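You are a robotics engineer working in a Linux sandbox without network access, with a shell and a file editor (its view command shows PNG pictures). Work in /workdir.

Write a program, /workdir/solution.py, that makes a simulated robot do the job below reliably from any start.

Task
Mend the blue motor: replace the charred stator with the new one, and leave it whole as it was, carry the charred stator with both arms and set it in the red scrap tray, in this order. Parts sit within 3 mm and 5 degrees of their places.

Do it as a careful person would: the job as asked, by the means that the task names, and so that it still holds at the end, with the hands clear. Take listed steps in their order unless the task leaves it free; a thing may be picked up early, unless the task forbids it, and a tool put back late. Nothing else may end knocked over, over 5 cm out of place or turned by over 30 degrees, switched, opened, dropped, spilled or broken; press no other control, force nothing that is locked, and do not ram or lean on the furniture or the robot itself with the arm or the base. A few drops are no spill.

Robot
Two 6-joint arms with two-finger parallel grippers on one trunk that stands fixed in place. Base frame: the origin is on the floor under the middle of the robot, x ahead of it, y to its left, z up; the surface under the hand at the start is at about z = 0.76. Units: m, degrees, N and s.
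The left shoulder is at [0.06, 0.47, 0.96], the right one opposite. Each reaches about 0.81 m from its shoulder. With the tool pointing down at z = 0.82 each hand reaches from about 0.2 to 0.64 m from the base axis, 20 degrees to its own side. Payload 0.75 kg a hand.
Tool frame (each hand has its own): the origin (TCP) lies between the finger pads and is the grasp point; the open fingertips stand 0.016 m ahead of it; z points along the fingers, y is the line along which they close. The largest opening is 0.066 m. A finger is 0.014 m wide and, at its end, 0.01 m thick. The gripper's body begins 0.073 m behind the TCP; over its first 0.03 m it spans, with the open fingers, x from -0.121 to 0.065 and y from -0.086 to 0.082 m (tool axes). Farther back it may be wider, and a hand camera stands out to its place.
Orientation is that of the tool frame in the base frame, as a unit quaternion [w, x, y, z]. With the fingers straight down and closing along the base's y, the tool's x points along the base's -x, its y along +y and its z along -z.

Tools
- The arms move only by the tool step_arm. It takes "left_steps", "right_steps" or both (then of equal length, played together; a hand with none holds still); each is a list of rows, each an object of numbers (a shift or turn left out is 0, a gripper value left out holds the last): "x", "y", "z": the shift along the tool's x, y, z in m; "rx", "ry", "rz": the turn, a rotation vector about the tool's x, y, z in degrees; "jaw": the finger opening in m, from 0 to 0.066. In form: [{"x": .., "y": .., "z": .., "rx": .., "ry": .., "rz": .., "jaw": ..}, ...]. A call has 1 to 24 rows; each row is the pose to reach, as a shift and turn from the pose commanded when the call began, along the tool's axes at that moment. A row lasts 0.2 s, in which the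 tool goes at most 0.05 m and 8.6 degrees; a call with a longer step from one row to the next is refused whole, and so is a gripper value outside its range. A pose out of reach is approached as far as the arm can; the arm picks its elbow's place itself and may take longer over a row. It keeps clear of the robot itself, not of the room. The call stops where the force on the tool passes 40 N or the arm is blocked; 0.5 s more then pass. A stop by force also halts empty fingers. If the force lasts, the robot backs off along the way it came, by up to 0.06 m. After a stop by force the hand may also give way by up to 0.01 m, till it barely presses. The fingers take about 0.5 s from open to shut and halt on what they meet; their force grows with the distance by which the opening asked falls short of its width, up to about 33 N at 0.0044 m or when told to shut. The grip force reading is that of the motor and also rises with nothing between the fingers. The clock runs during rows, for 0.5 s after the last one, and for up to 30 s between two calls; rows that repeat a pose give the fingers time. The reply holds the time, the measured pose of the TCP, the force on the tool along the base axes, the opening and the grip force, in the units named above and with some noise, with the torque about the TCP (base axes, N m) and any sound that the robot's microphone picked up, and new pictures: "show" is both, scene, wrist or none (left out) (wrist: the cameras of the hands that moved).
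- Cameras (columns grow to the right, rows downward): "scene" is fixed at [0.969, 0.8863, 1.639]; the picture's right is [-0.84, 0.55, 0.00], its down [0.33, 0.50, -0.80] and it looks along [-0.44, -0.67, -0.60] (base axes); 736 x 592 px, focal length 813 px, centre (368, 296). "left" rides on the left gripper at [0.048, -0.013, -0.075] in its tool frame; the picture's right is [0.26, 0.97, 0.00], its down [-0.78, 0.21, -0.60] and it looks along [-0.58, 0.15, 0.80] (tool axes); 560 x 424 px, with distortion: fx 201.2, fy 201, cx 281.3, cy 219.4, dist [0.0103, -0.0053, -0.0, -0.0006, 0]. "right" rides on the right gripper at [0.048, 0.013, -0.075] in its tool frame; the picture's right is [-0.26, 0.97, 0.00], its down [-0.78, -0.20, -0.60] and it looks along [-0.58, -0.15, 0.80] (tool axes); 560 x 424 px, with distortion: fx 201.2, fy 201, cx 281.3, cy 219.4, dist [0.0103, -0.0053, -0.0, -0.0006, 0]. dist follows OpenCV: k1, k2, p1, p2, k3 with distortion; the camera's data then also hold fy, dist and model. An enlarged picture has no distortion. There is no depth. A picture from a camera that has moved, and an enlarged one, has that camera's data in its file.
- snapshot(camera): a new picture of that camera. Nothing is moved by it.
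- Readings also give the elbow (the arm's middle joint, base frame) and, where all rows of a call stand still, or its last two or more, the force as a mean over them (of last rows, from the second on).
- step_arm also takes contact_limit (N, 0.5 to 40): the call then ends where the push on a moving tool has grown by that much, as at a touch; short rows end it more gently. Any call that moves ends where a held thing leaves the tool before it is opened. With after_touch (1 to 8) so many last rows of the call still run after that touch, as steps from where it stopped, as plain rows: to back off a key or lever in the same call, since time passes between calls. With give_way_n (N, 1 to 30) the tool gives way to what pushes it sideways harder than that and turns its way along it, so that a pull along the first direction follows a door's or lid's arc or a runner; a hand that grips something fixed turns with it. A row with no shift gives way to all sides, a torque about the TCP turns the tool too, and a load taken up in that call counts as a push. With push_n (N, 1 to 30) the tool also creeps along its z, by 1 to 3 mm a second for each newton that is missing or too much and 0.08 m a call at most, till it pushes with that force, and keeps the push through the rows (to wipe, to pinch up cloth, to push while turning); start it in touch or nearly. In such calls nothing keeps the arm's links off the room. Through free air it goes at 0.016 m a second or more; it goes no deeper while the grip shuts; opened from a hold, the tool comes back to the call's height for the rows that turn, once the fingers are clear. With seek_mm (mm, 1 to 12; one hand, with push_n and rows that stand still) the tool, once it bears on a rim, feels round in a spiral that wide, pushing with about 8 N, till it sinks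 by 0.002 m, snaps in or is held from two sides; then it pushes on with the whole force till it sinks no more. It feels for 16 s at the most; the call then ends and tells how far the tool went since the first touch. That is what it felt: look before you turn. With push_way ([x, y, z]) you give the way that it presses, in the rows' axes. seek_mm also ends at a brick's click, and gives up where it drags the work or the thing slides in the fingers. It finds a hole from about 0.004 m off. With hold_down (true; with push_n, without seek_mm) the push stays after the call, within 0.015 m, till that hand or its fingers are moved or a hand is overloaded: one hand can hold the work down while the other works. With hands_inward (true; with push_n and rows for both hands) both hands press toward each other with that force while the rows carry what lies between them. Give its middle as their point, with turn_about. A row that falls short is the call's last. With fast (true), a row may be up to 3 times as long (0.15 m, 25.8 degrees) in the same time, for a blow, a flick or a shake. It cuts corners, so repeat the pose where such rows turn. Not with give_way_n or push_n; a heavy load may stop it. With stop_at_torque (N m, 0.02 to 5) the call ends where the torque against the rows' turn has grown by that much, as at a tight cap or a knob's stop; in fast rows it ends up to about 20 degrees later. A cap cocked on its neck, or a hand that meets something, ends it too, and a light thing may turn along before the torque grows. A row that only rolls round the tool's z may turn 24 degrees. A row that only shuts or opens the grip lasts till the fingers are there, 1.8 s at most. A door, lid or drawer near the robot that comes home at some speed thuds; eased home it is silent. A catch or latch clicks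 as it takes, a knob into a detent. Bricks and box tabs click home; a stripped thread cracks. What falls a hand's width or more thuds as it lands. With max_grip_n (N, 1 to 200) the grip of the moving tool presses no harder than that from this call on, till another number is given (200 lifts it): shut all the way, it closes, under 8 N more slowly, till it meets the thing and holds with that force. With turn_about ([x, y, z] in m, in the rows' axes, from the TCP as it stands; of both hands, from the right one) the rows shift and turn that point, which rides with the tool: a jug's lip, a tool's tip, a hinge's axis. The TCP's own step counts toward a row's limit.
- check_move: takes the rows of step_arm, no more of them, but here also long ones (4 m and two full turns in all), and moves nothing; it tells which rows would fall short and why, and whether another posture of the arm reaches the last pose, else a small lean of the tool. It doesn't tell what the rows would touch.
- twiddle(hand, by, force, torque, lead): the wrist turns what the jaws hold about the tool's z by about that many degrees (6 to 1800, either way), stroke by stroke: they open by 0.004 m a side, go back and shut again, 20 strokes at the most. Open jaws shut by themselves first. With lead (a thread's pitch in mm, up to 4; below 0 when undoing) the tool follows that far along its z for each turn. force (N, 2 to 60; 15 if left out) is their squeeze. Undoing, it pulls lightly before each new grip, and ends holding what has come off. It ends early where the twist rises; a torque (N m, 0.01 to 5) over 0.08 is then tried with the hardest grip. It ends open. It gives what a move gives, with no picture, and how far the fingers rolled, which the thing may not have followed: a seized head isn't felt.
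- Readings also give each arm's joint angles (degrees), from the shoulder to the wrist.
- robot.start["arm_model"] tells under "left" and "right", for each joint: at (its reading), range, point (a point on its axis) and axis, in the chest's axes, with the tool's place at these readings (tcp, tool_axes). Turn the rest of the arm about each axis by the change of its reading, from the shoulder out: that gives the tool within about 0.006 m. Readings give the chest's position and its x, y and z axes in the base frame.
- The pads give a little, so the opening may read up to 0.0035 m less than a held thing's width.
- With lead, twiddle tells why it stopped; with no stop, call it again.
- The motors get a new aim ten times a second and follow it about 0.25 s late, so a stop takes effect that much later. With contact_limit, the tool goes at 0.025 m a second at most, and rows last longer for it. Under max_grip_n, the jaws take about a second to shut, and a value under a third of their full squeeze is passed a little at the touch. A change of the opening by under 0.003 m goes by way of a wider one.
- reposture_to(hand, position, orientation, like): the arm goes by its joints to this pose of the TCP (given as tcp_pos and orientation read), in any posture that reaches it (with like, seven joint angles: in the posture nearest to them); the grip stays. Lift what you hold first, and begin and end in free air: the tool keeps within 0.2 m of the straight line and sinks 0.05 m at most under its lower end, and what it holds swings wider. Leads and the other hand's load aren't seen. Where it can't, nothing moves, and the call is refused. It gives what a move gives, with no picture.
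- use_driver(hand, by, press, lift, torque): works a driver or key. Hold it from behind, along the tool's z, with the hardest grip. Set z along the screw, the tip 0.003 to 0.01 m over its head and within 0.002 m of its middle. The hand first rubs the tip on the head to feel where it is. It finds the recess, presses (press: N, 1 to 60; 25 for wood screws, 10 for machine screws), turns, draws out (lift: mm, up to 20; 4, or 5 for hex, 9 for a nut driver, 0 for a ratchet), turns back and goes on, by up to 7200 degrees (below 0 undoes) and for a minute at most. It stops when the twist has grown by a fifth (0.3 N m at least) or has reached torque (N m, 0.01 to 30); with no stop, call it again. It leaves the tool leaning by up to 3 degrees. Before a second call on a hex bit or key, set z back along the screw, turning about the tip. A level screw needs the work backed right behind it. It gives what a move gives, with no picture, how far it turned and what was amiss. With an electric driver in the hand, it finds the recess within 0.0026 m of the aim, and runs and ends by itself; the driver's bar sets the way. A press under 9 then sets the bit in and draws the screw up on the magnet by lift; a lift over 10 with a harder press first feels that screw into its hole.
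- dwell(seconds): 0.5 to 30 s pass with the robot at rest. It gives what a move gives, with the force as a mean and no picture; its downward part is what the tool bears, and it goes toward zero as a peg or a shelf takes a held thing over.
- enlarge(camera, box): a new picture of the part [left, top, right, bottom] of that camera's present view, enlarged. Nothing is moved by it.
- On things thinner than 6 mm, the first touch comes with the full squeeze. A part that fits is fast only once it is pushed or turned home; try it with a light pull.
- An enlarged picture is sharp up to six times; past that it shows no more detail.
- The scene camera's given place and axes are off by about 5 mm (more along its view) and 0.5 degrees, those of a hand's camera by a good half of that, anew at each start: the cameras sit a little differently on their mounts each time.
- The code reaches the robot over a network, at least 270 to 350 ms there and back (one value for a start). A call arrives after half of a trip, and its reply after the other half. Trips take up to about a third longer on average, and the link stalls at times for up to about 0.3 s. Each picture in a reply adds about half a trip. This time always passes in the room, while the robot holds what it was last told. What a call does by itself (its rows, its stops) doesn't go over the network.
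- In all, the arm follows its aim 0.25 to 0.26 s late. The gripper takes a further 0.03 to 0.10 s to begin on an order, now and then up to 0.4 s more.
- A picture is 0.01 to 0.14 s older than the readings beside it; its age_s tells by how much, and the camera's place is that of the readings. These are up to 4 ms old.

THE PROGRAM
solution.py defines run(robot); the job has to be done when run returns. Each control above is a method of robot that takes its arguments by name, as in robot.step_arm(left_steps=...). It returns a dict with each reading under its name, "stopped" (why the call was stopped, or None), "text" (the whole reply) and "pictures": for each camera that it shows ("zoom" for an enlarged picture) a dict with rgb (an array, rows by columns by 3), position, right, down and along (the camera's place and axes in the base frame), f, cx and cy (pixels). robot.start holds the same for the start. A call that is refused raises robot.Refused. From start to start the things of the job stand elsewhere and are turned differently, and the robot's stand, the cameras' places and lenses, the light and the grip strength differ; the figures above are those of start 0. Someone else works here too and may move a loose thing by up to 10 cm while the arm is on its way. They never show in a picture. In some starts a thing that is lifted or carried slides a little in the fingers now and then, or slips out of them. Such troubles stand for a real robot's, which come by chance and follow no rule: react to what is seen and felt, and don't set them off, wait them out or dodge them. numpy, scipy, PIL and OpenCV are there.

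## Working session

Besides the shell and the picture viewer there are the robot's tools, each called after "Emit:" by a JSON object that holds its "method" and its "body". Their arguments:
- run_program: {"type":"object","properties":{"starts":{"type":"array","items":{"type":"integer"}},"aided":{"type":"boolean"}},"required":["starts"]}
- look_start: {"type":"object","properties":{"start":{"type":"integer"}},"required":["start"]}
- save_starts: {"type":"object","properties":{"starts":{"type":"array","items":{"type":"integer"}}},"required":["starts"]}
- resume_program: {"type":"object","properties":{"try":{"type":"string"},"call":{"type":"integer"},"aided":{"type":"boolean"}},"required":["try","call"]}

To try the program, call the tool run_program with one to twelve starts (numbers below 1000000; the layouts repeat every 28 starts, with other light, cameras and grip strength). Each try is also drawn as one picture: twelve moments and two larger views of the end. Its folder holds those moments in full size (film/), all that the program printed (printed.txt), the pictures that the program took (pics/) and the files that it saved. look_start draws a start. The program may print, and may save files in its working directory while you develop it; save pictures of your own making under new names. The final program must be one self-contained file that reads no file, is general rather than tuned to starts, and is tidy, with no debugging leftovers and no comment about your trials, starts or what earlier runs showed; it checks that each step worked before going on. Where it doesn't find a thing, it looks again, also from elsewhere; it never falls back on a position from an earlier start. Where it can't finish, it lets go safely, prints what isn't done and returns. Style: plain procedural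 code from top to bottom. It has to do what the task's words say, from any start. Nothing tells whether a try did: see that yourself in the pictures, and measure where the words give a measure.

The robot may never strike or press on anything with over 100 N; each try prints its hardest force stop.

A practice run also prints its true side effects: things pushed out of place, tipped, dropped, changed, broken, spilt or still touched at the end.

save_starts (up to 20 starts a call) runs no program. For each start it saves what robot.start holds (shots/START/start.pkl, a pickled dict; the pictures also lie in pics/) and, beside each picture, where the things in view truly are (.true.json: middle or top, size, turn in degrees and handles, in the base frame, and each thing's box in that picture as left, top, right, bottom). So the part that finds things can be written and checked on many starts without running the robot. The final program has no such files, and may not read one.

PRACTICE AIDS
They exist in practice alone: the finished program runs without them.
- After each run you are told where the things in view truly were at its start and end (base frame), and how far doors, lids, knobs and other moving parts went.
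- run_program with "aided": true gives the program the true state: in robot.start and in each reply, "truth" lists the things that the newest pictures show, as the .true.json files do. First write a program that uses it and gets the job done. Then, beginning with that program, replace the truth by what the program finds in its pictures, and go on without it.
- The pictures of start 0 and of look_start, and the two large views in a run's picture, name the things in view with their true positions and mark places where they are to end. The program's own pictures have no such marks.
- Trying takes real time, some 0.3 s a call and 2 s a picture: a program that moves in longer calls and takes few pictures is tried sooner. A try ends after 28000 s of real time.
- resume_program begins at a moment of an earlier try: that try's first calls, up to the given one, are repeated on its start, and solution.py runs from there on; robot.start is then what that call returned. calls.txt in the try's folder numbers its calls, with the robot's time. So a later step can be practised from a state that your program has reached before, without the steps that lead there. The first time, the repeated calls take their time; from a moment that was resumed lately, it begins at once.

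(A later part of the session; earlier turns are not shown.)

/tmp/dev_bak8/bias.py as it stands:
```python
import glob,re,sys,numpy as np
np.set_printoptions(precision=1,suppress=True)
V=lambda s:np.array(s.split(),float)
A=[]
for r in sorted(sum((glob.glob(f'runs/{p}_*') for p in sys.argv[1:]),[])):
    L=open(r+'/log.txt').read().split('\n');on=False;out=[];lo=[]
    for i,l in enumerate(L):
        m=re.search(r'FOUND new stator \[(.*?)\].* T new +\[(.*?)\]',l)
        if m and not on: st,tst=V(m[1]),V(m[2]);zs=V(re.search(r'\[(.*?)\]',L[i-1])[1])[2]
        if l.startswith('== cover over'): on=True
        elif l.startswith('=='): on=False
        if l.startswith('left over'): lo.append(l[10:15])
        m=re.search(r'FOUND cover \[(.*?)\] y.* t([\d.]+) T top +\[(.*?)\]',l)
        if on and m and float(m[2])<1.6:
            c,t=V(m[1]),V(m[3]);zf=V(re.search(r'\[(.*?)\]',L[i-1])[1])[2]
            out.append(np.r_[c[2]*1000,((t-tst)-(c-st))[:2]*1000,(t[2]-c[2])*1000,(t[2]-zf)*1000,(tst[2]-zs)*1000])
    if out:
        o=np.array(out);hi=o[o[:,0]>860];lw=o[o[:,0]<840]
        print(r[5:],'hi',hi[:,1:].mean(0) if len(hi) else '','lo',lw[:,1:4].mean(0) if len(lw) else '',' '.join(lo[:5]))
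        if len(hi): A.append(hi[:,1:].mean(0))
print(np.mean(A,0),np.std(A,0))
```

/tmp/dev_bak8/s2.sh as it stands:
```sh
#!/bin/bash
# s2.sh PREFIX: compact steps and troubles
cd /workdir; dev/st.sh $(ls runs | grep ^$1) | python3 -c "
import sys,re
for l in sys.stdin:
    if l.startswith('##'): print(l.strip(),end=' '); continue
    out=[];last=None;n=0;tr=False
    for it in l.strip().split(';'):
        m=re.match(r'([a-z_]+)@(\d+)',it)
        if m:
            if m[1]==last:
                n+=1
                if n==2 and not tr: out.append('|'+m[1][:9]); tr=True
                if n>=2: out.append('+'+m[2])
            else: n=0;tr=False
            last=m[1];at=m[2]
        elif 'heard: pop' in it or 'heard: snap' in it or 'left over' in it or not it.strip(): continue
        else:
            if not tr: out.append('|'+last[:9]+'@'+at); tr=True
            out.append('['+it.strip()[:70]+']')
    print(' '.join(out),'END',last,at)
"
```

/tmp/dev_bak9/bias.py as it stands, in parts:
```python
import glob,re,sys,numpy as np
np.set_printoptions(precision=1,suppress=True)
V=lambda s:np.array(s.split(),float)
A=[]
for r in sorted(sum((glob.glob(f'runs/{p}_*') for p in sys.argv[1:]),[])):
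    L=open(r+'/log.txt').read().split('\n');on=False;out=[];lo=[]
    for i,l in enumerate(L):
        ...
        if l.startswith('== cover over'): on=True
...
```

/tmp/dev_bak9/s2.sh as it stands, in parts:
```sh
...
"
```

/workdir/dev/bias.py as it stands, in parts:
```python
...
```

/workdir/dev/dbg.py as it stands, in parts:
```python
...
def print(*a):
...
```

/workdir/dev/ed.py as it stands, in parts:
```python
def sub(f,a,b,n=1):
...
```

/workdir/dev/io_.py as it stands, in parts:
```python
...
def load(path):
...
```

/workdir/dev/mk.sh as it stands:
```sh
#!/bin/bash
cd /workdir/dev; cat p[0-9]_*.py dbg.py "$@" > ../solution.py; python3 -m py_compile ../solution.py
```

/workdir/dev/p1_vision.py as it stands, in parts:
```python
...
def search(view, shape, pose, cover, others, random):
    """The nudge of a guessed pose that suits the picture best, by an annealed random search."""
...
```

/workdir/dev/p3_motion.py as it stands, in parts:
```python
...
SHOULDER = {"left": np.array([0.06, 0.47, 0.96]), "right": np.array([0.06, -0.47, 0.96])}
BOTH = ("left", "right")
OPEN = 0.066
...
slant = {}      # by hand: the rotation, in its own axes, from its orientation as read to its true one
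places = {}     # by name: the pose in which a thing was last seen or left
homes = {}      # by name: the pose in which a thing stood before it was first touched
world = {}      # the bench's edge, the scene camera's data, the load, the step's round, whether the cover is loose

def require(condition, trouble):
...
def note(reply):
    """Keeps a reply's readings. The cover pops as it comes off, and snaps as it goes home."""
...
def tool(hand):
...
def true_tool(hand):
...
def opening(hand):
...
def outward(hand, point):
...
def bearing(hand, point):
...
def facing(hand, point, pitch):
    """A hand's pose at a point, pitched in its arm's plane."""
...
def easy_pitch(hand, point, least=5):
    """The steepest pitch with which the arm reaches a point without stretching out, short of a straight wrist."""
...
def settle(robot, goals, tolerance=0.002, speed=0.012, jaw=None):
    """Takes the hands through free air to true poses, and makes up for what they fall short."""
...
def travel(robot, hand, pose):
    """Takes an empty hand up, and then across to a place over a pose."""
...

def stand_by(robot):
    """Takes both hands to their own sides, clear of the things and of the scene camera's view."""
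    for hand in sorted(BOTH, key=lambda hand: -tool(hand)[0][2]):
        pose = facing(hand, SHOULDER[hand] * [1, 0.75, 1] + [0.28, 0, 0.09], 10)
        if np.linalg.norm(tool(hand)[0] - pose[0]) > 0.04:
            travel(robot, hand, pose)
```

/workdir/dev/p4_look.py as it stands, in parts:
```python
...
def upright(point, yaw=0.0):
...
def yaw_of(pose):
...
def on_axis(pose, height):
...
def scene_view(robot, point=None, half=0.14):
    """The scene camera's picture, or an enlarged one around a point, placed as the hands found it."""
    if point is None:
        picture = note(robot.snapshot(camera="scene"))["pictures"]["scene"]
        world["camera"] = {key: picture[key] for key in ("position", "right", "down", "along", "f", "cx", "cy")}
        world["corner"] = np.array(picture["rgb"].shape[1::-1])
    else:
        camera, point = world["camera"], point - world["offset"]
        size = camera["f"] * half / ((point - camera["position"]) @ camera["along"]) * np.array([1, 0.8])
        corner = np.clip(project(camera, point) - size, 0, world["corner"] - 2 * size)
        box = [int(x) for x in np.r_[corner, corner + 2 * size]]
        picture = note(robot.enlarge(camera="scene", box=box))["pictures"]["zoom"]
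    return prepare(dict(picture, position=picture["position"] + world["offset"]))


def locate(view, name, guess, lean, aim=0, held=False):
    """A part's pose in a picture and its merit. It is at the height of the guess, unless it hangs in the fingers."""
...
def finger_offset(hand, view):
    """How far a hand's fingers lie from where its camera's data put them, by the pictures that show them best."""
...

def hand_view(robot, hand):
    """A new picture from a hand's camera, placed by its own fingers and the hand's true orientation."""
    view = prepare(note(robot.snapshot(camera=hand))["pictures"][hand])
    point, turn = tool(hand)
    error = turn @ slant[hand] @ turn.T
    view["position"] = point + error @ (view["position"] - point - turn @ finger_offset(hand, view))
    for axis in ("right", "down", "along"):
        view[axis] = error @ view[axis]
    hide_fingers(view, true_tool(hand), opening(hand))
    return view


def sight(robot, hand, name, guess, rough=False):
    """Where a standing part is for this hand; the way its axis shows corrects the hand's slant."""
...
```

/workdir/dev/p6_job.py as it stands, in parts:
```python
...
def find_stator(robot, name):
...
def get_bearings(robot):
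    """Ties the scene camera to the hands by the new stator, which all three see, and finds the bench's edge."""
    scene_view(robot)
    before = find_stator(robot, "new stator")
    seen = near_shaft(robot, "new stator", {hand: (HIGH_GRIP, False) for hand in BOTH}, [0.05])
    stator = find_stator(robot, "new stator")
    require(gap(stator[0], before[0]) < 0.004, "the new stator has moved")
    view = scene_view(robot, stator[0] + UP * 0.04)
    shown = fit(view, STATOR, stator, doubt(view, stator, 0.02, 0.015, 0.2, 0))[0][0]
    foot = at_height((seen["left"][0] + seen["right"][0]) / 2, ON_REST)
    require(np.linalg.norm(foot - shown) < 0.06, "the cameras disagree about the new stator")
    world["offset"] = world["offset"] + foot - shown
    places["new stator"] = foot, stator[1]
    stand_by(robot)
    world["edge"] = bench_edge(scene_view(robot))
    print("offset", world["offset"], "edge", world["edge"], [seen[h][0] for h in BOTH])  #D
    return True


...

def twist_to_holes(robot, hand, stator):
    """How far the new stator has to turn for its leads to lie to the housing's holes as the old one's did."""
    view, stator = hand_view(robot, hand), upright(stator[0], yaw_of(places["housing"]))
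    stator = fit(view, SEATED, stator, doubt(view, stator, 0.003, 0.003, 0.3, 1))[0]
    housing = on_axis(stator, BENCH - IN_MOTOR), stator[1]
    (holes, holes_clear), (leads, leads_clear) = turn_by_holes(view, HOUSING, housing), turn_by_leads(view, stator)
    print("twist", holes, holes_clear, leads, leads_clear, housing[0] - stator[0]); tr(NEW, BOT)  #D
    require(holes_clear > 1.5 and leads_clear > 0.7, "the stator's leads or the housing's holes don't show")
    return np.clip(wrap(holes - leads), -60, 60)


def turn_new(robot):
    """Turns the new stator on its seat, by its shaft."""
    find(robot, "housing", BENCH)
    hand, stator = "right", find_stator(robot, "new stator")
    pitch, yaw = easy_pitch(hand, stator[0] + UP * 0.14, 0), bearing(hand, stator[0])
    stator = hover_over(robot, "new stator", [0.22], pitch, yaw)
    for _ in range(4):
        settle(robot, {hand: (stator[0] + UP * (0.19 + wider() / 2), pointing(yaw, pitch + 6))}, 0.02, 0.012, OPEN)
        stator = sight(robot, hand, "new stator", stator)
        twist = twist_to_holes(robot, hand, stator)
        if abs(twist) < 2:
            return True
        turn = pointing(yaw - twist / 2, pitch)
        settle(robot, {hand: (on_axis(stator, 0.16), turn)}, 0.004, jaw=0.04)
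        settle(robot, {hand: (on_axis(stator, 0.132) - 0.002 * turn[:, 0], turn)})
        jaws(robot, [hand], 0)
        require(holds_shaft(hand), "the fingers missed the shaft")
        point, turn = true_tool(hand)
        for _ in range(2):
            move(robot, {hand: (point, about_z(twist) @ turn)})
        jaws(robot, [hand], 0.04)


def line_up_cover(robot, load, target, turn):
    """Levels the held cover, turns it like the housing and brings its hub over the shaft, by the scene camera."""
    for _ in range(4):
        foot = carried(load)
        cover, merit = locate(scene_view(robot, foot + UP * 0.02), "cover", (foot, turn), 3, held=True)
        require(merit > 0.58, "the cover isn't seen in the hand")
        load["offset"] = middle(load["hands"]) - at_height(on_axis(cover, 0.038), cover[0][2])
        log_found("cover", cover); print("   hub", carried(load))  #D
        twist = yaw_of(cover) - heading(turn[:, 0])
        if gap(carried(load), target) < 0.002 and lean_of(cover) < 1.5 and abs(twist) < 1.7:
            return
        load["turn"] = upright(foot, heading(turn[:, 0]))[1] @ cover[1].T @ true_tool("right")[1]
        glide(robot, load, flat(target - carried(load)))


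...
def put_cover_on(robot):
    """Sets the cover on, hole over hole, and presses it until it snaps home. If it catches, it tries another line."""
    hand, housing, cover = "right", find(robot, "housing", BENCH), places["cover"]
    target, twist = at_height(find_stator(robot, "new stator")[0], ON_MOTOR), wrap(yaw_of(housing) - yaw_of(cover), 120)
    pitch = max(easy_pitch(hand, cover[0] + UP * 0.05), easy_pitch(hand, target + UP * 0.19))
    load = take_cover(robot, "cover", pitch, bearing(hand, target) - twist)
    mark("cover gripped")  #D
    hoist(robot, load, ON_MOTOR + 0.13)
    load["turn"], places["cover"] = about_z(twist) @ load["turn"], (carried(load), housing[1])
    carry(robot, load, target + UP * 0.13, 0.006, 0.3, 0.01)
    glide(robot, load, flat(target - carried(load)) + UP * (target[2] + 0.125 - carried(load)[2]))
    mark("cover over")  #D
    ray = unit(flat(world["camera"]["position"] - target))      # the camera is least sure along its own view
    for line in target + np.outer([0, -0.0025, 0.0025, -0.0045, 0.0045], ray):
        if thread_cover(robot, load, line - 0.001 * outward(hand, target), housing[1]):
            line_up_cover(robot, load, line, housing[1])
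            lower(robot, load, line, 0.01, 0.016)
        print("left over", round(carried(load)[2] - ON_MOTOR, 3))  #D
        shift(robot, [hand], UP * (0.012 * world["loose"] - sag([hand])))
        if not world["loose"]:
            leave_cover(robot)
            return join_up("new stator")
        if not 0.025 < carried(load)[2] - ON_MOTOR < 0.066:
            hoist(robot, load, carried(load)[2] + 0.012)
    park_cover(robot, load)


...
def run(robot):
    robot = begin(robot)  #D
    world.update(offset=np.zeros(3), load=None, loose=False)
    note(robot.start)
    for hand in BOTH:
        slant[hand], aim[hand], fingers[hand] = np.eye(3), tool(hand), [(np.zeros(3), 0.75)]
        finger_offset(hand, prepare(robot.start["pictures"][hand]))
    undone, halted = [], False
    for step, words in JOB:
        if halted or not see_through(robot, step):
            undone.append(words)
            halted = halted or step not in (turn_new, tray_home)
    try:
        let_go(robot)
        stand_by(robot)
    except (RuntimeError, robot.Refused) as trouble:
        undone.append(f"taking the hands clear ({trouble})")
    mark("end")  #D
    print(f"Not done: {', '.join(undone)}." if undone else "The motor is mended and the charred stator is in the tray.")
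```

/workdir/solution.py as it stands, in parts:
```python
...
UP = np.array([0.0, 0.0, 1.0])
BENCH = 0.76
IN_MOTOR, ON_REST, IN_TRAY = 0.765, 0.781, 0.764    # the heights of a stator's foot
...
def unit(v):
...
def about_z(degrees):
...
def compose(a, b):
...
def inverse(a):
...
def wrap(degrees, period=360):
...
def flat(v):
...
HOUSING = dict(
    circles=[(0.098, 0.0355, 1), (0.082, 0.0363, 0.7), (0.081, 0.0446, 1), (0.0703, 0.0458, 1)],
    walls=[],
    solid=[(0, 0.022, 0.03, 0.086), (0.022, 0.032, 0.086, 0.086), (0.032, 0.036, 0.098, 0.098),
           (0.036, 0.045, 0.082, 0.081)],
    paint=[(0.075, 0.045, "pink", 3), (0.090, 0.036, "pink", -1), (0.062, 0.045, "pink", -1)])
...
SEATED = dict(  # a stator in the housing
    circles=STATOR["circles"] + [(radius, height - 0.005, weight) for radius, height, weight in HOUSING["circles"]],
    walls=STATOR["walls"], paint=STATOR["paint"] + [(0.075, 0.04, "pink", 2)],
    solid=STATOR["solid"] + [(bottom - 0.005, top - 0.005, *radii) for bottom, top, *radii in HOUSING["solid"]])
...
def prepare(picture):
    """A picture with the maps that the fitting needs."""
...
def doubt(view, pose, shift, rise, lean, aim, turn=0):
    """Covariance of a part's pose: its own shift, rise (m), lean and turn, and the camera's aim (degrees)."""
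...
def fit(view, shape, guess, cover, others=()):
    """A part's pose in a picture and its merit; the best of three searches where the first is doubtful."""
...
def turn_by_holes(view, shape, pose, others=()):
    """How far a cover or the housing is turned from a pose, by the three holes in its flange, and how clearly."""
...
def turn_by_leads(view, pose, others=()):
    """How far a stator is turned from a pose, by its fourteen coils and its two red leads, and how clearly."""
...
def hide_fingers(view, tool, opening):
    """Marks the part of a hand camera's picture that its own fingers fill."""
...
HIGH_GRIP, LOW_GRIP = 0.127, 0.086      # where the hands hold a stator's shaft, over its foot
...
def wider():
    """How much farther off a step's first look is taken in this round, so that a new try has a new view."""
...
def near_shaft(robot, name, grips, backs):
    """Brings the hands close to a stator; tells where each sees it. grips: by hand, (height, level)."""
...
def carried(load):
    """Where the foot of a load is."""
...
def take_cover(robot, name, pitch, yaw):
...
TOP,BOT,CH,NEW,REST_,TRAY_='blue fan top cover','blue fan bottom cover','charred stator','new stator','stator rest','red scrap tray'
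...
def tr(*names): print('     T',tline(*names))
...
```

```bash
cd /workdir; cat > dev/cams.py <<'E'
import glob,json,re,sys,numpy as np
seen={}
for f in glob.glob('runs/*/pics/000_scene.json')+glob.glob('shots/*/pics/*scene.json'):
    s=int(re.search(r'(?:start|shots/)(\d+)',f)[1]);seen[s]=json.load(open(f))
rows=[]
for s,d in seen.items():
    p=np.array(d['position']);a=np.array(d['along']);t=p+a*(0.76-p[2])/a[2]
    rows.append((round(np.degrees(np.arctan2(p[1],p[0]-0.53))),s,s%28,p.round(2),round(d['f']),t[:2].round(2)))
print(len(seen),np.histogram([r[0] for r in rows],np.arange(-180,181,20))[0])
for r in sorted(rows,key=lambda r:r[0]):
    if not -45<r[0]<76: print(*r)
E
python3 dev/cams.py
```

```text
193 [ 0  0  1  0  1  9  8 13 20 21 48 42 27  3  0  0  0  0]
-128 312 4 [-0.05 -0.74  1.7 ] 574 [ 0.47 -0.18]
-90 449 1 [ 0.54 -1.02  1.58] 699 [ 0.26 -0.09]
-74 309 1 [ 0.8  -0.97  1.55] 694 [ 0.12 -0.09]
-74 471 23 [ 0.67 -0.5   1.58] 562 [0.39 0.02]
-71 221 25 [ 0.85 -0.93  1.57] 651 [ 0.13 -0.07]
-71 470 22 [ 0.76 -0.64  1.36] 628 [0.37 0.08]
-70 22 22 [ 0.95 -1.19  1.81] 813 [ 0.15 -0.01]
-69 6 6 [ 0.77 -0.62  1.41] 612 [0.38 0.05]
-67 492 16 [ 0.87 -0.81  1.76] 735 [0.47 0.02]
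-62 441 21 [ 0.83 -0.55  1.5 ] 592 [0.4  0.01]
-61 325 17 [ 0.8  -0.48  1.57] 571 [0.44 0.04]
-57 115 3 [ 0.83 -0.45  1.6 ] 558 [0.39 0.02]
-57 411 19 [ 0.82 -0.45  1.6 ] 569 [0.44 0.  ]
-50 100 16 [ 1.17 -0.76  1.71] 813 [0.43 0.  ]
-47 324 16 [ 1.07 -0.58  1.38] 646 [ 0.45 -0.01]
-45 110 26 [ 1.01 -0.48  1.36] 704 [0.32 0.03]
-45 458 10 [ 0.91 -0.38  1.59] 604 [0.42 0.01]
76 412 20 [0.67 0.56 1.51] 628 [ 0.4  -0.07]
76 425 5 [0.69 0.66 1.41] 639 [ 0.37 -0.09]
76 404 12 [0.7  0.68 1.46] 647 [ 0.32 -0.05]
80 118 6 [0.65 0.7  1.44] 620 [ 0.35 -0.05]
82 483 7 [0.62 0.66 1.47] 631 [ 0.35 -0.05]
84 473 25 [0.61 0.72 1.43] 612 [ 0.36 -0.04]
```

```bash
cd /workdir; for s in 316 320 323; do grep -n -B4 -A0 "doesn't see the cover" runs/056_start$s/log.txt | cut -c1-170 | grep -E "FOUND|Trouble"; grep -A40 "doesn't see the cover" runs/056_start$s/log.txt | grep -m1 "FOUND cover" | cut -c1-170; done; python3 - <<'E'
import pickle,cv2,numpy as np
s=pickle.load(open('shots/449/start.pkl','rb'))
for h in('left','right'): print([j['range'] for j in s['arm_model'][h]['joints']] if 'joints' in s['arm_model'][h] else str(s['arm_model'][h])[:600])
import glob
P=np.array([[*pickle.load(open(f,'rb'))['right_tcp_pos'],*pickle.load(open(f,'rb'))['left_tcp_pos']] for f in glob.glob('shots/4??/start.pkl')])
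print(P.min(0),P.max(0))
a=cv2.imread('runs/056_start312/pics/005_scene.png');b=cv2.imread('shots/449/pics/000_scene.png')
cv2.imwrite('/tmp/m.png',np.hstack([a,b]))
E
```

```text
247:Trouble: the right hand doesn't see the cover
   FOUND cover [ 0.5223 -0.4455  0.76  ] y-95.5 t0.1 T top  [ 0.534 -0.44   0.76 ] y-95 t0
235:Trouble: the right hand doesn't see the cover
   FOUND cover [ 0.5916 -0.4098  0.76  ] y-85.5 t0.1 T top  [ 0.581 -0.414  0.76 ] y-87 t0
223:Trouble: the right hand doesn't see the cover
   FOUND cover [ 0.5476 -0.4486  0.76  ] y-97.5 t0.1 T top  [ 0.554 -0.448  0.76 ] y-98 t0
{'at': [53.13, 22.2, 0.0, 69.92, 0.0, 88.86, 52.89], 'range': [[-175.0, 175.0], [-104.0, 70.0], [0.0, 0.0], [2.0, 178.0], [-175.0, 175.0], [-105.0, 126.0], [-175.0, 175.0]], 'point': [[0.06, 0.47, -0.0481], [0.06, 0.47, 0.0], [0.06, 0.47, 0.0], [0.1611, 0.3352, 0.2552], [0.281, 0.1753, 0.2478], [0.341, 0.0953, 0.2441], [0.3399, 0.0968, 0.1394]], 'axis': [[0.0, 0.0, -1.0], [0.8, 0.6, 0.0], [0.0, 0.0, 0.0], [0.8, 0.6, 0.0], [-0.5996, 0.7995, 0.0371], [0.8, 0.6, 0.0001], [0.0102, -0.0138, 0.9999]], 'slides': [False, False, False, False, False, False, False], 'tcp': [0.339, 0.0981, 0.0444], 'tool_
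{'at': [-53.13, 1.81, 0.0, 91.08, 0.01, 88.73, -53.04], 'range': [[-175.0, 175.0], [-104.0, 70.0], [0.0, 0.0], [2.0, 178.0], [-175.0, 175.0], [-105.0, 126.0], [-175.0, 175.0]], 'point': [[0.06, -0.47, -0.048], [0.06, -0.47, 0.0], [0.06, -0.47, 0.0], [0.1014, -0.5252, 0.298], [0.2212, -0.685, 0.2879], [0.2811, -0.7649, 0.2829], [0.2794, -0.7625, 0.1782]], 'axis': [[0.0, 0.0, 1.0], [0.8, 0.5999, 0.0], [0.0, 0.0, 0.0], [0.8, 0.5999, 0.0], [0.5992, -0.799, -0.0503], [0.8001, 0.5999, 0.0002], [-0.0167, 0.0226, -0.9996]], 'slides': [False, False, False, False, False, False, False], 'tcp': [0.2779, -
[ 0.254  -0.7776  0.9967  0.2758 -0.0269  0.9797] [ 0.4609 -0.1691  1.1105  0.3519  0.11    1.0717]
```

View /tmp/m.png

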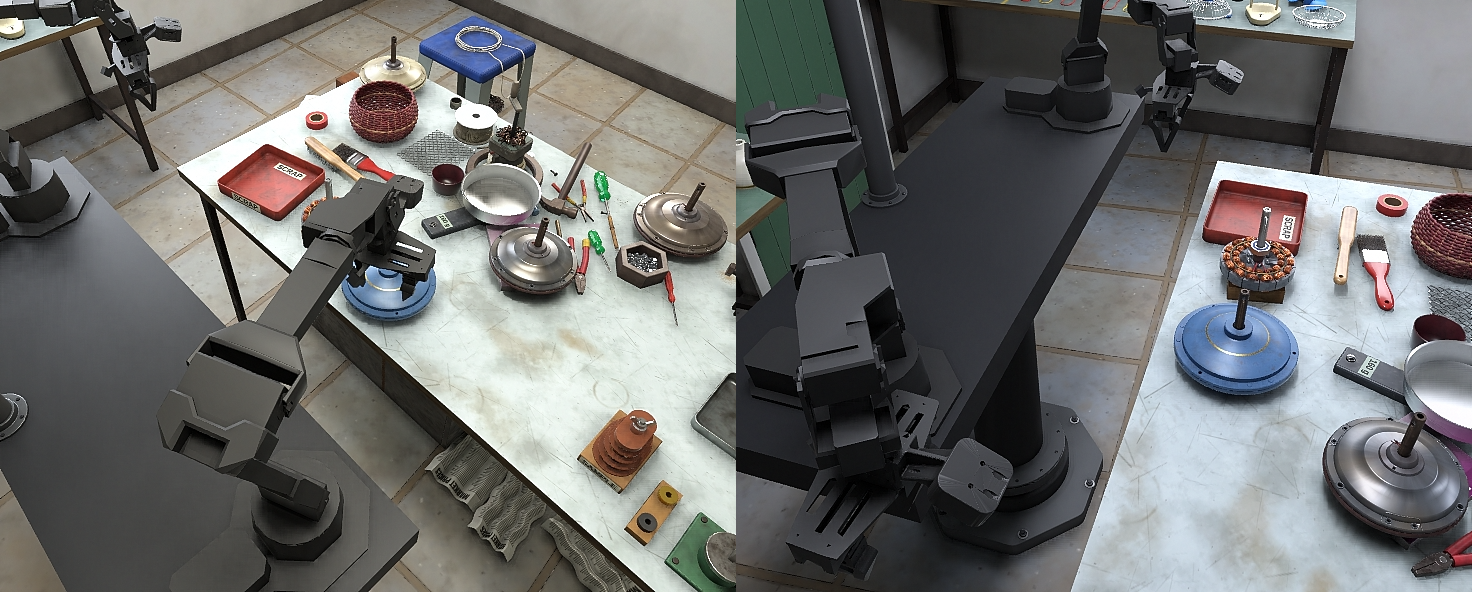

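```bash
cd /workdir/dev; cat > /tmp/e.py <<'E'
from ed import *
sub('p3_motion.py','''def stand_by(robot):
    """Takes both hands to their own sides, clear of the things and of the scene camera's view."""
    for hand in sorted(BOTH, key=lambda hand: -tool(hand)[0][2]):
        pose = facing(hand, SHOULDER[hand] * [1, 0.75, 1] + [0.28, 0, 0.09], 10)
''','''def blocks_view(hand):
    """Whether the scene camera looks at the bench over an arm's shoulder."""
    x, y, _ = world["camera"]["position"] - SHOULDER[hand]
    return x < 0.35 and y * np.sign(SHOULDER[hand][1]) > -0.6


def stand_by(robot):
    """Takes both hands to their own sides, clear of the things and of the scene camera's view."""
    for hand in sorted(BOTH, key=lambda hand: -tool(hand)[0][2]):
        ahead, out = (0.2, 0.28) if blocks_view(hand) else (0.28, -0.1175)
        pose = facing(hand, SHOULDER[hand] + [ahead, out * np.sign(SHOULDER[hand][1]), 0.09], 10)
''')
sub('p3_motion.py','''world = {}      # the bench's edge, the scene camera's data, the load, the step's round, whether the cover is loose''',
'''world = {}      # the bench's edge, the scene camera's data, the load, the step's round and the like''')
sub('p4_look.py','''        picture = note(robot.snapshot(camera="scene"))["pictures"]["scene"]
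        world["camera"] = {key: picture[key] for key in ("position", "right", "down", "along", "f", "cx", "cy")}
        world["corner"] = np.array(picture["rgb"].shape[1::-1])
''','''        picture = note(robot.snapshot(camera="scene"))["pictures"]["scene"]
''')
sub('p4_look.py','''def hand_view(robot, hand):
    """A new picture from a hand's camera, placed by its own fingers and the hand's true orientation."""
    view = prepare(note(robot.snapshot(camera=hand))["pictures"][hand])
    point, turn = tool(hand)
    error = turn @ slant[hand] @ turn.T
    view["position"] = point + error @ (view["position"] - point - turn @ finger_offset(hand, view))
    for axis in ("right", "down", "along"):
        view[axis] = error @ view[axis]
    hide_fingers(view, true_tool(hand), opening(hand))
''','''def replaced(view, seen, true):
    """A picture with its camera so placed that a thing seen in one pose stands in another."""
    by, turn = compose(true, inverse(seen))
    axes = {axis: turn @ view[axis] for axis in ("right", "down", "along")}
    return dict(view, position=by + turn @ view["position"], **axes)


def hand_view(robot, hand):
    """A new picture from a hand's camera, placed by its own fingers and the hand's true orientation."""
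    view = prepare(note(robot.snapshot(camera=hand))["pictures"][hand])
    view = replaced(view, compose(tool(hand), upright(finger_offset(hand, view))), true_tool(hand))
    hide_fingers(view, true_tool(hand), opening(hand))
''')
sub('p6_job.py','''    scene_view(robot)
    before = find_stator(robot, "new stator")
    seen = near_shaft(robot, "new stator", {hand: (HIGH_GRIP, False) for hand in BOTH}, [0.05])
''','''    before = find_stator(robot, "new stator")
    seen = near_shaft(robot, "new stator", {hand: (HIGH_GRIP, False) for hand in BOTH}, [0.05])
    stand_by(robot)
''')
sub('p6_job.py','''    places["new stator"] = foot, stator[1]
    stand_by(robot)
''','''    places["new stator"] = foot, stator[1]
''')
sub('p6_job.py','''def twist_to_holes(robot, hand, stator):
    """How far the new stator has to turn for its leads to lie to the housing's holes as the old one's did."""
    view, stator = hand_view(robot, hand), upright(stator[0], yaw_of(places["housing"]))
    stator = fit(view, SEATED, stator, doubt(view, stator, 0.003, 0.003, 0.3, 1))[0]
    housing = on_axis(stator, BENCH - IN_MOTOR), stator[1]
    (holes, holes_clear), (leads, leads_clear) = turn_by_holes(view, HOUSING, housing), turn_by_leads(view, stator)
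    print("twist", holes, holes_clear, leads, leads_clear, housing[0] - stator[0]); tr(NEW, BOT)  #D
    require(holes_clear > 1.5 and leads_clear > 0.7, "the stator's leads or the housing's holes don't show")
    return np.clip(wrap(holes - leads), -60, 60)
''','''def seat_pose(view, stator):
    """The pose in which a hand's picture shows the new stator's seat: along the stator, turned like the housing."""
    stator = upright(stator[0], yaw_of(places["housing"]))
    stator = fit(view, SEATED, stator, doubt(view, stator, 0.003, 0.003, 0.3, 1))[0]
    holes, clear = turn_by_holes(view, HOUSING, (on_axis(stator, BENCH - IN_MOTOR), stator[1]))
    print("holes", holes, clear); tr(NEW, BOT)  #D
    require(clear > 1.5, "the housing's holes don't show")
    return stator[0], stator[1] @ about_z(holes)


def twist_to_holes(view, stator):
    """How far the new stator has to turn for its leads to lie to the housing's holes as the old one's did."""
    leads, clear = turn_by_leads(view, seat_pose(view, stator))
    print("twist", -leads, clear)  #D
    require(clear > 0.7, "the stator's leads don't show")
    return np.clip(-leads, -60, 60)
''')
sub('p6_job.py','twist = twist_to_holes(robot, hand, stator)','twist = twist_to_holes(hand_view(robot, hand), stator)')
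sub('p6_job.py','''def line_up_cover(robot, load, target, turn):
    """Levels the held cover, turns it like the housing and brings its hub over the shaft, by the scene camera."""
    for _ in range(4):
        foot = carried(load)
        cover, merit = locate(scene_view(robot, foot + UP * 0.02), "cover", (foot, turn), 3, held=True)
        require(merit > 0.58, "the cover isn't seen in the hand")
''','''def watch_motor(robot):
    """Posts the left hand to look across at the open motor; tells the seat's pose as it sees it, and as it is."""
    hand, seat = "left", (places["new stator"][0], places["housing"][1])
    point = on_axis(seat, 0.26 + wider() / 2) - 0.24 * outward(hand, seat[0])
    pose = facing(hand, point, max(easy_pitch(hand, point), 22))
    travel(robot, hand, pose)
    settle(robot, {hand: pose}, 0.02, 0.02, OPEN)
    stator = sight(robot, hand, "new stator", seat, True)
    return seat_pose(hand_view(robot, hand), stator), seat


def line_up_cover(robot, load, target, turn):
    """Levels the held cover, turns it like the housing and brings its hub over the shaft."""
    for _ in range(4):
        foot, watch = carried(load), load["watch"]
        view = replaced(hand_view(robot, "left"), *watch) if watch else scene_view(robot, foot + UP * 0.02)
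        cover, merit = locate(view, "cover", (foot, turn), 3, held=True)
        world["by hand"] = bool(watch) == (merit > 0.58)       # if this camera fails, the other one is next
        require(merit > 0.58, "the cover isn't seen in the hand")
''')
sub('p6_job.py','''    load = take_cover(robot, "cover", pitch, bearing(hand, target) - twist)
''','''    watch = world["by hand"] and watch_motor(robot)
    load = take_cover(robot, "cover", pitch, bearing(hand, target) - twist)
    load["watch"] = watch
''')
sub('p6_job.py','''    ray = unit(flat(world["camera"]["position"] - target))      # the camera is least sure along its own view
''','''    ray = unit(flat((tool("left")[0] if watch else world["camera"]["position"]) - target))
''')
sub('p6_job.py','''    """Sets the cover on, hole over hole, and presses it until it snaps home. If it catches, it tries another line."""
''','''    """Sets the cover on, hole over hole, and presses it until it snaps home.

    If it catches, it tries lines nearer to the camera and farther from it: that is where a picture tells least.
    """
''')
sub('p6_job.py','''    world.update(offset=np.zeros(3), load=None, loose=False)
    note(robot.start)
''','''    scene = robot.start["pictures"]["scene"]
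    world.update(camera={key: scene[key] for key in ("position", "right", "down", "along", "f", "cx", "cy")},
                 corner=np.array(scene["rgb"].shape[1::-1]), offset=np.zeros(3), load=None, loose=False)
    world["by hand"] = blocks_view("right")
    world["by hand"] = True  #D
    note(robot.start)
''')
E
PYTHONPATH=. python3 /tmp/e.py && ./mk.sh e0.py && python3 -m pyflakes ../solution.py | head; cat ed.py
```

```text
def sub(f,a,b,n=1):
    f='/workdir/dev/'+f
    s=open(f).read();assert s.count(a)>=1,(f,a);assert n==0 or s.count(a)==n,(f,a,s.count(a));open(f,'w').write(s.replace(a,b))
def cut(f,a,b,new):
    f='/workdir/dev/'+f
    s=open(f).read();i=s.index(a);j=s.index(b,i);open(f,'w').write(s[:i]+new+s[j:])
python3.13: No module named pyflakes
```

Emit:
{"method": "run_program", "body": {"starts": [312,449,128,120,124,473,471,492], "aided": true}}

```text
start 312: the program ran to its end; ended at 892 s after 496 calls; force stops 1, the hardest at 40 N; side effects: none; picture: runs/062_start312/film.png
truly, at the start (base frame, m): blue fan bottom cover middle [0.502, -0.203, 0.778], turned -94.0 degrees; new stator middle [0.524, 0.006, 0.853], turned -78.0 degrees; blue fan top cover middle [0.502, -0.203, 0.818], turned -94.0 degrees; charred stator middle [0.502, -0.203, 0.837], turned -94.0 degrees; scrap top [0.528, 0.239, 0.764], turned -78.0 degrees; stator rest middle [0.524, 0.006, 0.775], turned -78.0 degrees; red scrap tray middle [0.528, 0.239, 0.777], turned -78.0 degrees; black cone middle [0.46, -0.83, 0.778], turned -90.0 degrees; cone holder middle [0.49, -0.83, 0.768], turned 0.0 degrees; brass thumb nut middle [0.52, -0.83, 0.783], turned -90.0 degrees; sample former set middle [0.54, -0.735, 0.823], turned -90.0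 degrees; wire brush middle [0.685, 0.17, 0.78], turned 87.0 degrees
truly, at the end (base frame, m): blue fan bottom cover middle [0.504, -0.202, 0.778], turned -93.0 degrees; new stator middle [0.504, -0.202, 0.837], turned -92.0 degrees; blue fan top cover middle [0.504, -0.202, 0.818], turned -93.0 degrees; charred stator middle [0.521, 0.209, 0.836], turned -64.0 degrees; scrap top [0.526, 0.233, 0.764], turned -78.0 degrees; black cone middle [0.46, -0.83, 0.778], turned -90.0 degrees; red scrap tray middle [0.526, 0.233, 0.777], turned -78.0 degrees; cone holder middle [0.49, -0.83, 0.768], turned 0.0 degrees; brass thumb nut middle [0.52, -0.83, 0.783], turned -90.0 degrees; sample former set middle [0.54, -0.735, 0.823], turned -90.0 degrees
truly, parts that move: tare key slides from 0 (shut) to 2 (open) mm: -0 at the start, -0 to -0 on the way, -0 at the end; combination pliers handle turns from 0 (shut) to 32 (open) degrees: 0 at the start, 0 to 0 on the way, 0 at the end; turn counter turns from 0 (shut) to 360 (open) degrees: 0 at the start, 0 to 0 on the way, 0 at the end

start 449: the program ran to its end; ended at 1047 s after 595 calls; force stops 0; side effects: none; picture: runs/062_start449/film.png
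truly, at the start (base frame, m): blue fan bottom cover middle [0.522, -0.182, 0.778], turned -88.0 degrees; new stator middle [0.529, 0.029, 0.853], turned -81.0 degrees; blue fan top cover middle [0.522, -0.182, 0.818], turned -88.0 degrees; charred stator middle [0.522, -0.182, 0.837], turned -88.0 degrees; scrap top [0.507, 0.23, 0.764], turned -91.0 degrees; stator rest middle [0.529, 0.029, 0.775], turned -81.0 degrees; red scrap tray middle [0.507, 0.23, 0.777], turned -91.0 degrees; black cone middle [0.46, -0.83, 0.778], turned -90.0 degrees; cone holder middle [0.49, -0.83, 0.768], turned 0.0 degrees; brass thumb nut middle [0.52, -0.83, 0.783], turned -90.0 degrees; sample former set middle [0.54, -0.735, 0.823], turned -90.0 degrees; wire brush middle [0.685, 0.17, 0.78], turned 87.0 degrees
truly, at the end (base frame, m): blue fan bottom cover middle [0.524, -0.186, 0.778], turned -90.0 degrees; new stator middle [0.524, -0.186, 0.837], turned -89.0 degrees; blue fan top cover middle [0.524, -0.186, 0.818], turned -89.0 degrees; charred stator middle [0.493, 0.202, 0.836], turned -63.0 degrees; scrap top [0.505, 0.227, 0.764], turned -91.0 degrees; red scrap tray middle [0.505, 0.227, 0.777], turned -91.0 degrees
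truly, parts that move: tare key slides from 0 (shut) to 2 (open) mm: -0 at the start, -0 to -0 on the way, -0 at the end; turn counter turns from 0 (shut) to 360 (open) degrees: 0 at the start, 0 to 0 on the way, 0 at the end; combination pliers handle turns from 0 (shut) to 32 (open) degrees: 0 at the start, 0 to 0 on the way, 0 at the end

start 128: the program ran to its end; ended at 938 s after 530 calls; force stops 0; side effects: none; picture: runs/062_start128/film.png
truly, at the start (base frame, m): blue fan bottom cover middle [0.585, -0.268, 0.778], turned -109.0 degrees; new stator middle [0.571, -0.017, 0.853], turned -76.0 degrees; blue fan top cover middle [0.585, -0.268, 0.818], turned -109.0 degrees; charred stator middle [0.585, -0.268, 0.837], turned -109.0 degrees; scrap top [0.615, 0.275, 0.764], turned -92.0 degrees; stator rest middle [0.571, -0.017, 0.775], turned -76.0 degrees; red scrap tray middle [0.615, 0.275, 0.777], turned -92.0 degrees
truly, at the end (base frame, m): blue fan bottom cover middle [0.587, -0.266, 0.778], turned -114.0 degrees; new stator middle [0.587, -0.266, 0.837], turned -113.0 degrees; blue fan top cover middle [0.587, -0.266, 0.818], turned -113.0 degrees; charred stator middle [0.6, 0.247, 0.836], turned -91.0 degrees; scrap top [0.613, 0.27, 0.764], turned -91.0 degrees; red scrap tray middle [0.613, 0.27, 0.777], turned -91.0 degrees
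truly, parts that move: tare key slides from 0 (shut) to 2 (open) mm: -0 at the start, -0 to -0 on the way, -0 at the end; turn counter turns from 0 (shut) to 360 (open) degrees: 0 at the start, 0 to 0 on the way, 0 at the end; combination pliers handle turns from 0 (shut) to 32 (open) degrees: 0 at the start, 0 to 0 on the way, 0 at the end

start 120: the program ran to its end; ended at 857 s after 496 calls; force stops 0; side effects: none; picture: runs/062_start120/film.png
truly, at the start (base frame, m): blue fan bottom cover middle [0.558, -0.193, 0.778], turned -92.0 degrees; new stator middle [0.571, -0.004, 0.853], turned -91.0 degrees; blue fan top cover middle [0.558, -0.193, 0.818], turned -92.0 degrees; charred stator middle [0.558, -0.193, 0.837], turned -92.0 degrees; scrap top [0.581, 0.194, 0.764], turned -82.0 degrees; stator rest middle [0.571, -0.004, 0.775], turned -91.0 degrees; red scrap tray middle [0.581, 0.194, 0.777], turned -82.0 degrees
truly, at the end (base frame, m): blue fan bottom cover middle [0.557, -0.188, 0.778], turned -94.0 degrees; new stator middle [0.557, -0.189, 0.837], turned -94.0 degrees; blue fan top cover middle [0.557, -0.188, 0.818], turned -95.0 degrees; charred stator middle [0.574, 0.17, 0.836], turned -64.0 degrees; scrap top [0.58, 0.19, 0.764], turned -82.0 degrees; red scrap tray middle [0.58, 0.19, 0.777], turned -82.0 degrees
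truly, parts that move: tare key slides from 0 (shut) to 2 (open) mm: -0 at the start, -0 to -0 on the way, -0 at the end; turn counter turns from 0 (shut) to 360 (open) degrees: 0 at the start, 0 to 0 on the way, 0 at the end

start 124: the program ran to its end; ended at 877 s after 499 calls; force stops 0; side effects: none; picture: runs/062_start124/film.png
truly, at the start (base frame, m): blue fan bottom cover middle [0.497, -0.227, 0.778], turned -87.0 degrees; new stator middle [0.506, 0.002, 0.853], turned -98.0 degrees; blue fan top cover middle [0.497, -0.227, 0.818], turned -87.0 degrees; charred stator middle [0.497, -0.227, 0.837], turned -87.0 degrees; scrap top [0.515, 0.277, 0.764], turned -82.0 degrees; stator rest middle [0.506, 0.002, 0.775], turned -98.0 degrees; red scrap tray middle [0.515, 0.277, 0.777], turned -82.0 degrees; wire brush middle [0.685, 0.17, 0.78], turned 87.0 degrees
truly, at the end (base frame, m): blue fan bottom cover middle [0.497, -0.225, 0.778], turned -87.0 degrees; new stator middle [0.497, -0.225, 0.837], turned -87.0 degrees; blue fan top cover middle [0.497, -0.225, 0.818], turned -85.0 degrees; charred stator middle [0.508, 0.248, 0.836], turned -56.0 degrees; scrap top [0.516, 0.275, 0.764], turned -83.0 degrees; red scrap tray middle [0.516, 0.275, 0.777], turned -83.0 degrees
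truly, parts that move: tare key slides from 0 (shut) to 2 (open) mm: -0 at the start, -0 to -0 on the way, -0 at the end; turn counter turns from 0 (shut) to 360 (open) degrees: 0 at the start, 0 to 0 on the way, 0 at the end; combination pliers handle turns from 0 (shut) to 32 (open) degrees: 0 at the start, 0 to 0 on the way, 0 at the end

start 473: the program ran to its end; ended at 827 s after 461 calls; force stops 0; side effects: none; picture: runs/062_start473/film.png
truly, at the start (base frame, m): blue fan bottom cover middle [0.501, -0.182, 0.778], turned -81.0 degrees; new stator middle [0.529, 0.039, 0.853], turned -78.0 degrees; blue fan top cover middle [0.501, -0.182, 0.818], turned -81.0 degrees; charred stator middle [0.501, -0.182, 0.837], turned -81.0 degrees; scrap top [0.54, 0.283, 0.764], turned -98.0 degrees; stator rest middle [0.529, 0.039, 0.775], turned -78.0 degrees; grey fan top cover middle [0.758, -0.378, 0.833], turned 130.0 degrees; tare key middle [0.704, -0.142, 0.781], slid to -0.0 (shut 0.0, open 0.002); grey fan stator middle [0.758, -0.378, 0.853], turned 130.0 degrees; grey fan bottom cover middle [0.758, -0.378, 0.794], turned 130.0 degrees; red scrap tray middle [0.54, 0.283, 0.777], turned -98.0 degrees
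truly, at the end (base frame, m): blue fan bottom cover middle [0.506, -0.188, 0.778], turned -82.0 degrees; new stator middle [0.506, -0.188, 0.837], turned -81.0 degrees; blue fan top cover middle [0.506, -0.188, 0.818], turned -82.0 degrees; charred stator middle [0.523, 0.261, 0.836], turned -56.0 degrees; scrap top [0.538, 0.28, 0.764], turned -99.0 degrees; red scrap tray middle [0.538, 0.28, 0.777], turned -99.0 degrees
truly, parts that move: tare key slides from 0 (shut) to 2 (open) mm: -0 at the start, -0 to -0 on the way, -0 at the end; turn counter turns from 0 (shut) to 360 (open) degrees: 0 at the start, 0 to 0 on the way, 0 at the end; combination pliers handle turns from 0 (shut) to 32 (open) degrees: 0 at the start, 0 to 0 on the way, 0 at the end

start 471: the program ran to its end; ended at 875 s after 493 calls; force stops 0; side effects: none; picture: runs/062_start471/film.png
truly, at the start (base frame, m): blue fan bottom cover middle [0.537, -0.216, 0.778], turned -91.0 degrees; new stator middle [0.585, 0.0, 0.853], turned -89.0 degrees; blue fan top cover middle [0.537, -0.216, 0.818], turned -91.0 degrees; charred stator middle [0.537, -0.216, 0.837], turned -91.0 degrees; scrap top [0.552, 0.241, 0.764], turned -91.0 degrees; stator rest middle [0.585, 0.0, 0.775], turned -89.0 degrees; red scrap tray middle [0.552, 0.241, 0.777], turned -91.0 degrees
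truly, at the end (base frame, m): blue fan bottom cover middle [0.538, -0.213, 0.778], turned -93.0 degrees; new stator middle [0.538, -0.213, 0.837], turned -93.0 degrees; blue fan top cover middle [0.538, -0.213, 0.818], turned -92.0 degrees; charred stator middle [0.538, 0.216, 0.836], turned -67.0 degrees; scrap top [0.55, 0.238, 0.764], turned -91.0 degrees; red scrap tray middle [0.55, 0.238, 0.777], turned -91.0 degrees
truly, parts that move: tare key slides from 0 (shut) to 2 (open) mm: -0 at the start, -0 to -0 on the way, -0 at the end; turn counter turns from 0 (shut) to 360 (open) degrees: 0 at the start, 0 to 0 on the way, 0 at the end; combination pliers handle turns from 0 (shut) to 32 (open) degrees: 0 at the start, 0 to 0 on the way, 0 at the end

start 492: the program ran to its end; ended at 618 s after 349 calls; force stops 4, the hardest at 40 N; side effects: none; picture: runs/062_start492/film.png
truly, at the start (base frame, m): blue fan bottom cover middle [0.585, -0.268, 0.778], turned -109.0 degrees; new stator middle [0.571, -0.017, 0.853], turned -76.0 degrees; blue fan top cover middle [0.585, -0.268, 0.818], turned -109.0 degrees; charred stator middle [0.585, -0.268, 0.837], turned -109.0 degrees; scrap top [0.616, 0.275, 0.764], turned -92.0 degrees; stator rest middle [0.571, -0.017, 0.775], turned -76.0 degrees; red scrap tray middle [0.616, 0.275, 0.777], turned -92.0 degrees; black cone middle [0.56, -0.83, 0.778], turned -90.0 degrees
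truly, at the end (base frame, m): blue fan bottom cover middle [0.558, -0.124, 0.778], turned -103.0 degrees; new stator middle [0.686, -0.01, 0.862], turned -69.0 degrees; blue fan rotor ring middle [0.558, -0.124, 0.793], turned -103.0 degrees; blue fan top cover middle [0.637, -0.356, 0.782], turned -125.0 degrees; charred stator middle [0.625, 0.132, 0.832], turned -173.0 degrees; scrap top [0.617, 0.314, 0.764], turned -92.0 degrees; red scrap tray middle [0.617, 0.314, 0.777], turned -92.0 degrees
truly, parts that move: tare key slides from 0 (shut) to 2 (open) mm: -0 at the start, -0 to -0 on the way, -0 at the end; turn counter turns from 0 (shut) to 360 (open) degrees: 0 at the start, 0 to 0 on the way, 0 at the end
```

```bash
cd /workdir; dev/s2.sh 062; python3 dev/bias.py 062 056; grep -h "hand cover" runs/062_start{312,128}/log.txt | tail -12 | cut -c1-120
```

```text
## 062_start120  END end 496
## 062_start124 |close_mot@233 [Trouble: the right hand doesn't see the cover] +313 END end 499
## 062_start128 |push_rest +79 END end 530
## 062_start312 |motor_hom@288 [STOP 535.1 stopped in row 1 (right hand): the force on the tool passed] [the commanded pose i] |make_way@332 [Trouble: the charred stator has been moved] +388 END end 496
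## 062_start449  END end 595
## 062_start471 |push_rest +77 END end 493
## 062_start473  END end 461
## 062_start492 |open_moto@63 [STOP 156.1 stopped in row 5 (right hand): the force on the tool passed] [the commanded pose i] |put_in_ne@160 [right hand out of reach, approached as far as the arm can: row 2 (row ] [short by 0.007 m and 1.0 degrees)] [right hand out of reach, approached as far as the arm can: row 1 (row ] [short by 0.007 m and 2.0 degrees)] [right hand out of reach, approached as far as the arm can: row 1 (row ] [short by 0.007 m and 1.0 degrees)] [right hand out of reach, approached as far as the arm can: row 1 (row ] [short by 0.006 m and 1.0 degrees)] [right hand out of reach, approached as far as the arm can: row 1 (row ] [short by 0.006 m and 1.0 degrees)] [left hand out of reach, approached as far as the arm can: row 1 (row 1] [short by 0.004 m and 0.0 degrees)] [Trouble: the arms don't reach that far with the new stator] [STOP 393.2 stopped in row 2 (left hand): the force on the tool passed ] [Trouble: a hand met something (stopped in row 2 (left hand): the force] +225 [STOP 432.4 stopped in row 3 (left hand): the force on the tool passed ] [Trouble: a hand met something (stopped in row 3 (left hand): the force] +246 [STOP 470.7 stopped in row 2 (left hand): the force on the tool passed ] [Trouble: a hand met something (stopped in row 2 (left hand): the force] +268 [left hand out of reach, approached as far as the arm can: row 2 (row 2] [short by 0.005 m and 1.0 degrees)] [left hand out of reach, approached as far as the arm can: row 1 (row 1] [short by 0.004 m and 1.0 degrees)] [left hand out of reach, approached as far as the arm can: row 1 (row 1] [short by 0.004 m and 1.0 degrees)] [left hand out of reach, approached as far as the arm can: row 1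 (row 1] [short by 0.004 m and 0.0 degrees)] [left hand out of reach, approached as far as the arm can: row 1 (row 1] [short by 0.004 m and 1.0 degrees)] [right hand out of reach, approached as far as the arm can: row 3 (row ] [short by 0.005 m and 0.0 degrees)] [Trouble: the arms don't reach that far with the new stator] [left hand out of reach, approached as far as the arm can: row 4 (row 4] [short by 0.004 m and 0.0 degrees)] [Trouble: the arms don't reach that far with the new stator] [left hand out of reach, approached as far as the arm can: row 2 (row 2] [short by 0.008 m and 0.0 degrees)] +306 [left hand out of reach, approached as far as the arm can: row 2 (row 2] [short by 0.008 m and 2.0 degrees)] [left hand out of reach, approached as far as the arm can: row 1 (row 1] [short by 0.007 m and 2.0 degrees)] [left hand out of reach, approached as far as the arm can: row 1 (row 1] [short by 0.007 m and 2.0 degrees)] [left hand out of reach, approached as far as the arm can: row 1 (row 1] [short by 0.007 m and 2.0 degrees)] [left hand out of reach, approached as far as the arm can: row 1 (row 1] [short by 0.007 m and 1.0 degrees)] [right hand out of reach, approached as far as the arm can: row 1 (row ] [short by 0.005 m and 0.0 degrees)] [Trouble: the arms don't reach that far with the new stator] [left hand out of reach, approached as far as the arm can: row 4 (row 4] [short by 0.004 m and 0.0 degrees)] [Trouble: the arms don't reach that far with the new stator] [left hand out of reach, approached as far as the arm can: row 3 (row 3] [short by 0.009 m and 1.0 degrees)] |end@349 [Not done: seating the new stator, turning the new stator to its place,] END end 349
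056_start309 hi [-2.   2.8 -1.8 -3.6  2.5] lo [-0.7  2.2 -2. ] 0.076 0.077 0.001
056_start311 hi [-0.  -0.1 -0.3 -1.7 -0.7] lo [-0.2  0.4 -0.6] -0.0
056_start314 hi [-1.4 -0.5 -1.3 -2.4 -1.8] lo [-1.8  0.4 -2.2] 0.076 0.078 -0.00
056_start316 hi [ 0.7 -1.1 -0.7 -2.7 -1.8] lo [ 0.2 -0.5 -1.4] 0.001
056_start318 hi [-0.8 -0.1 -0.5 -0.6 -1. ] lo [-0.6  0.4 -0.9] -0.0
056_start320 hi [ 0.6  0.9  0.  -0.8 -0.1] lo [0.7 1.8 1. ] -0.00
056_start322 hi [ 0.1 -0.9 -0.5 -2.  -2.7] lo [-0.9  0.3 -1.2] 0.0
056_start323 hi [ 1.5  0.9  1.1 -0.1  0.2] lo [1.  0.3 0.4] -0.00
056_start324 hi [-0.7 -0.8 -0.4 -2.  -0.4] lo [ 0.8  0.1 -0.5] -0.0
056_start325 hi [ 0.7  0.3 -0.8 -1.8 -1.5] lo [ 1.1 -0.1 -0.1] -0.0
056_start327 hi [ 0.9  0.3  0.4 -0.6 -0.6] lo [-1.3 -0.6 -1.7] -0.00
062_start120 hi [-1.6  0.9  0.7  0.7 -1.6] lo [-0.1  0.   0.4] -0.00
062_start124 hi [-0.1 -1.5 -0.3 -0.3 -0.7] lo [-0.3 -1.4  0.4] -0.00
062_start128 hi [-0.8  0.7  0.2  0.1 -2. ] lo [0.1 0.8 0.3] -0.00
062_start312 hi [-0.6  1.9  0.8  0.3  1.3] lo [0.3 0.1 0.7] 0.058 -0.00
062_start449 hi [ 0.1  0.1 -0.4 -0.9  0. ] lo [ 0.6  0.1 -0.3] 0.076 0.076 0.075 0.075 0.075
062_start471 hi [-0.8  0.   0.8  0.2 -1.1] lo [ 1.2 -1.1 -0.5] -0.00
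062_start473 hi [0.3 1.4 0.3 0.2 0.6] lo [ 0.6  0.6 -0.5] -0.00
[-0.2  0.3 -0.2 -1.  -0.6] [0.9 1.1 0.7 1.2 1.2]
   V 64 c268 hand cover 0.91 0.92 0.93 [ 0.4376 -0.1531  0.8442] lean [-0.  -0.4]
   V 65 c273 hand cover 0.96 0.95 0.95 [ 0.4354 -0.153   0.8146] lean [0.1 0.5]
   V 66 c275 hand cover 0.95 0.94 0.95 [ 0.4363 -0.153   0.8146] lean [0.2 0.1]
   V 62 c280 hand cover 1.10 [ 0.5963 -0.3596  0.7618] lean [0.2 0.1]
   V 63 c282 hand cover 1.17 [ 0.5993 -0.3586  0.7626] lean [-0.6 -0.9]
   V 64 c284 hand cover 1.13 [ 0.5984 -0.3621  0.7622] lean [-0.2 -0.2]
   V 66 c305 hand cover 0.85 0.84 0.83 [ 0.5307 -0.1277  0.9286] lean [-4.5 -1.9]
   V 67 c307 hand cover 0.86 0.86 0.85 [ 0.5256 -0.1308  0.9221] lean [-0.4  0.1]
   V 68 c309 hand cover 0.88 0.89 0.87 [ 0.5252 -0.124   0.9219] lean [ 0.4 -0.1]
   V 69 c311 hand cover 0.87 0.86 0.86 [ 0.5279 -0.125   0.9217] lean [ 0. -0.]
   V 70 c322 hand cover 0.78 0.79 0.79 [ 0.525  -0.1255  0.8156] lean [ 0.5 -0.7]
   V 71 c324 hand cover 0.86 0.87 0.87 [ 0.5251 -0.1262  0.8132] lean [ 0.5 -0. ]
```

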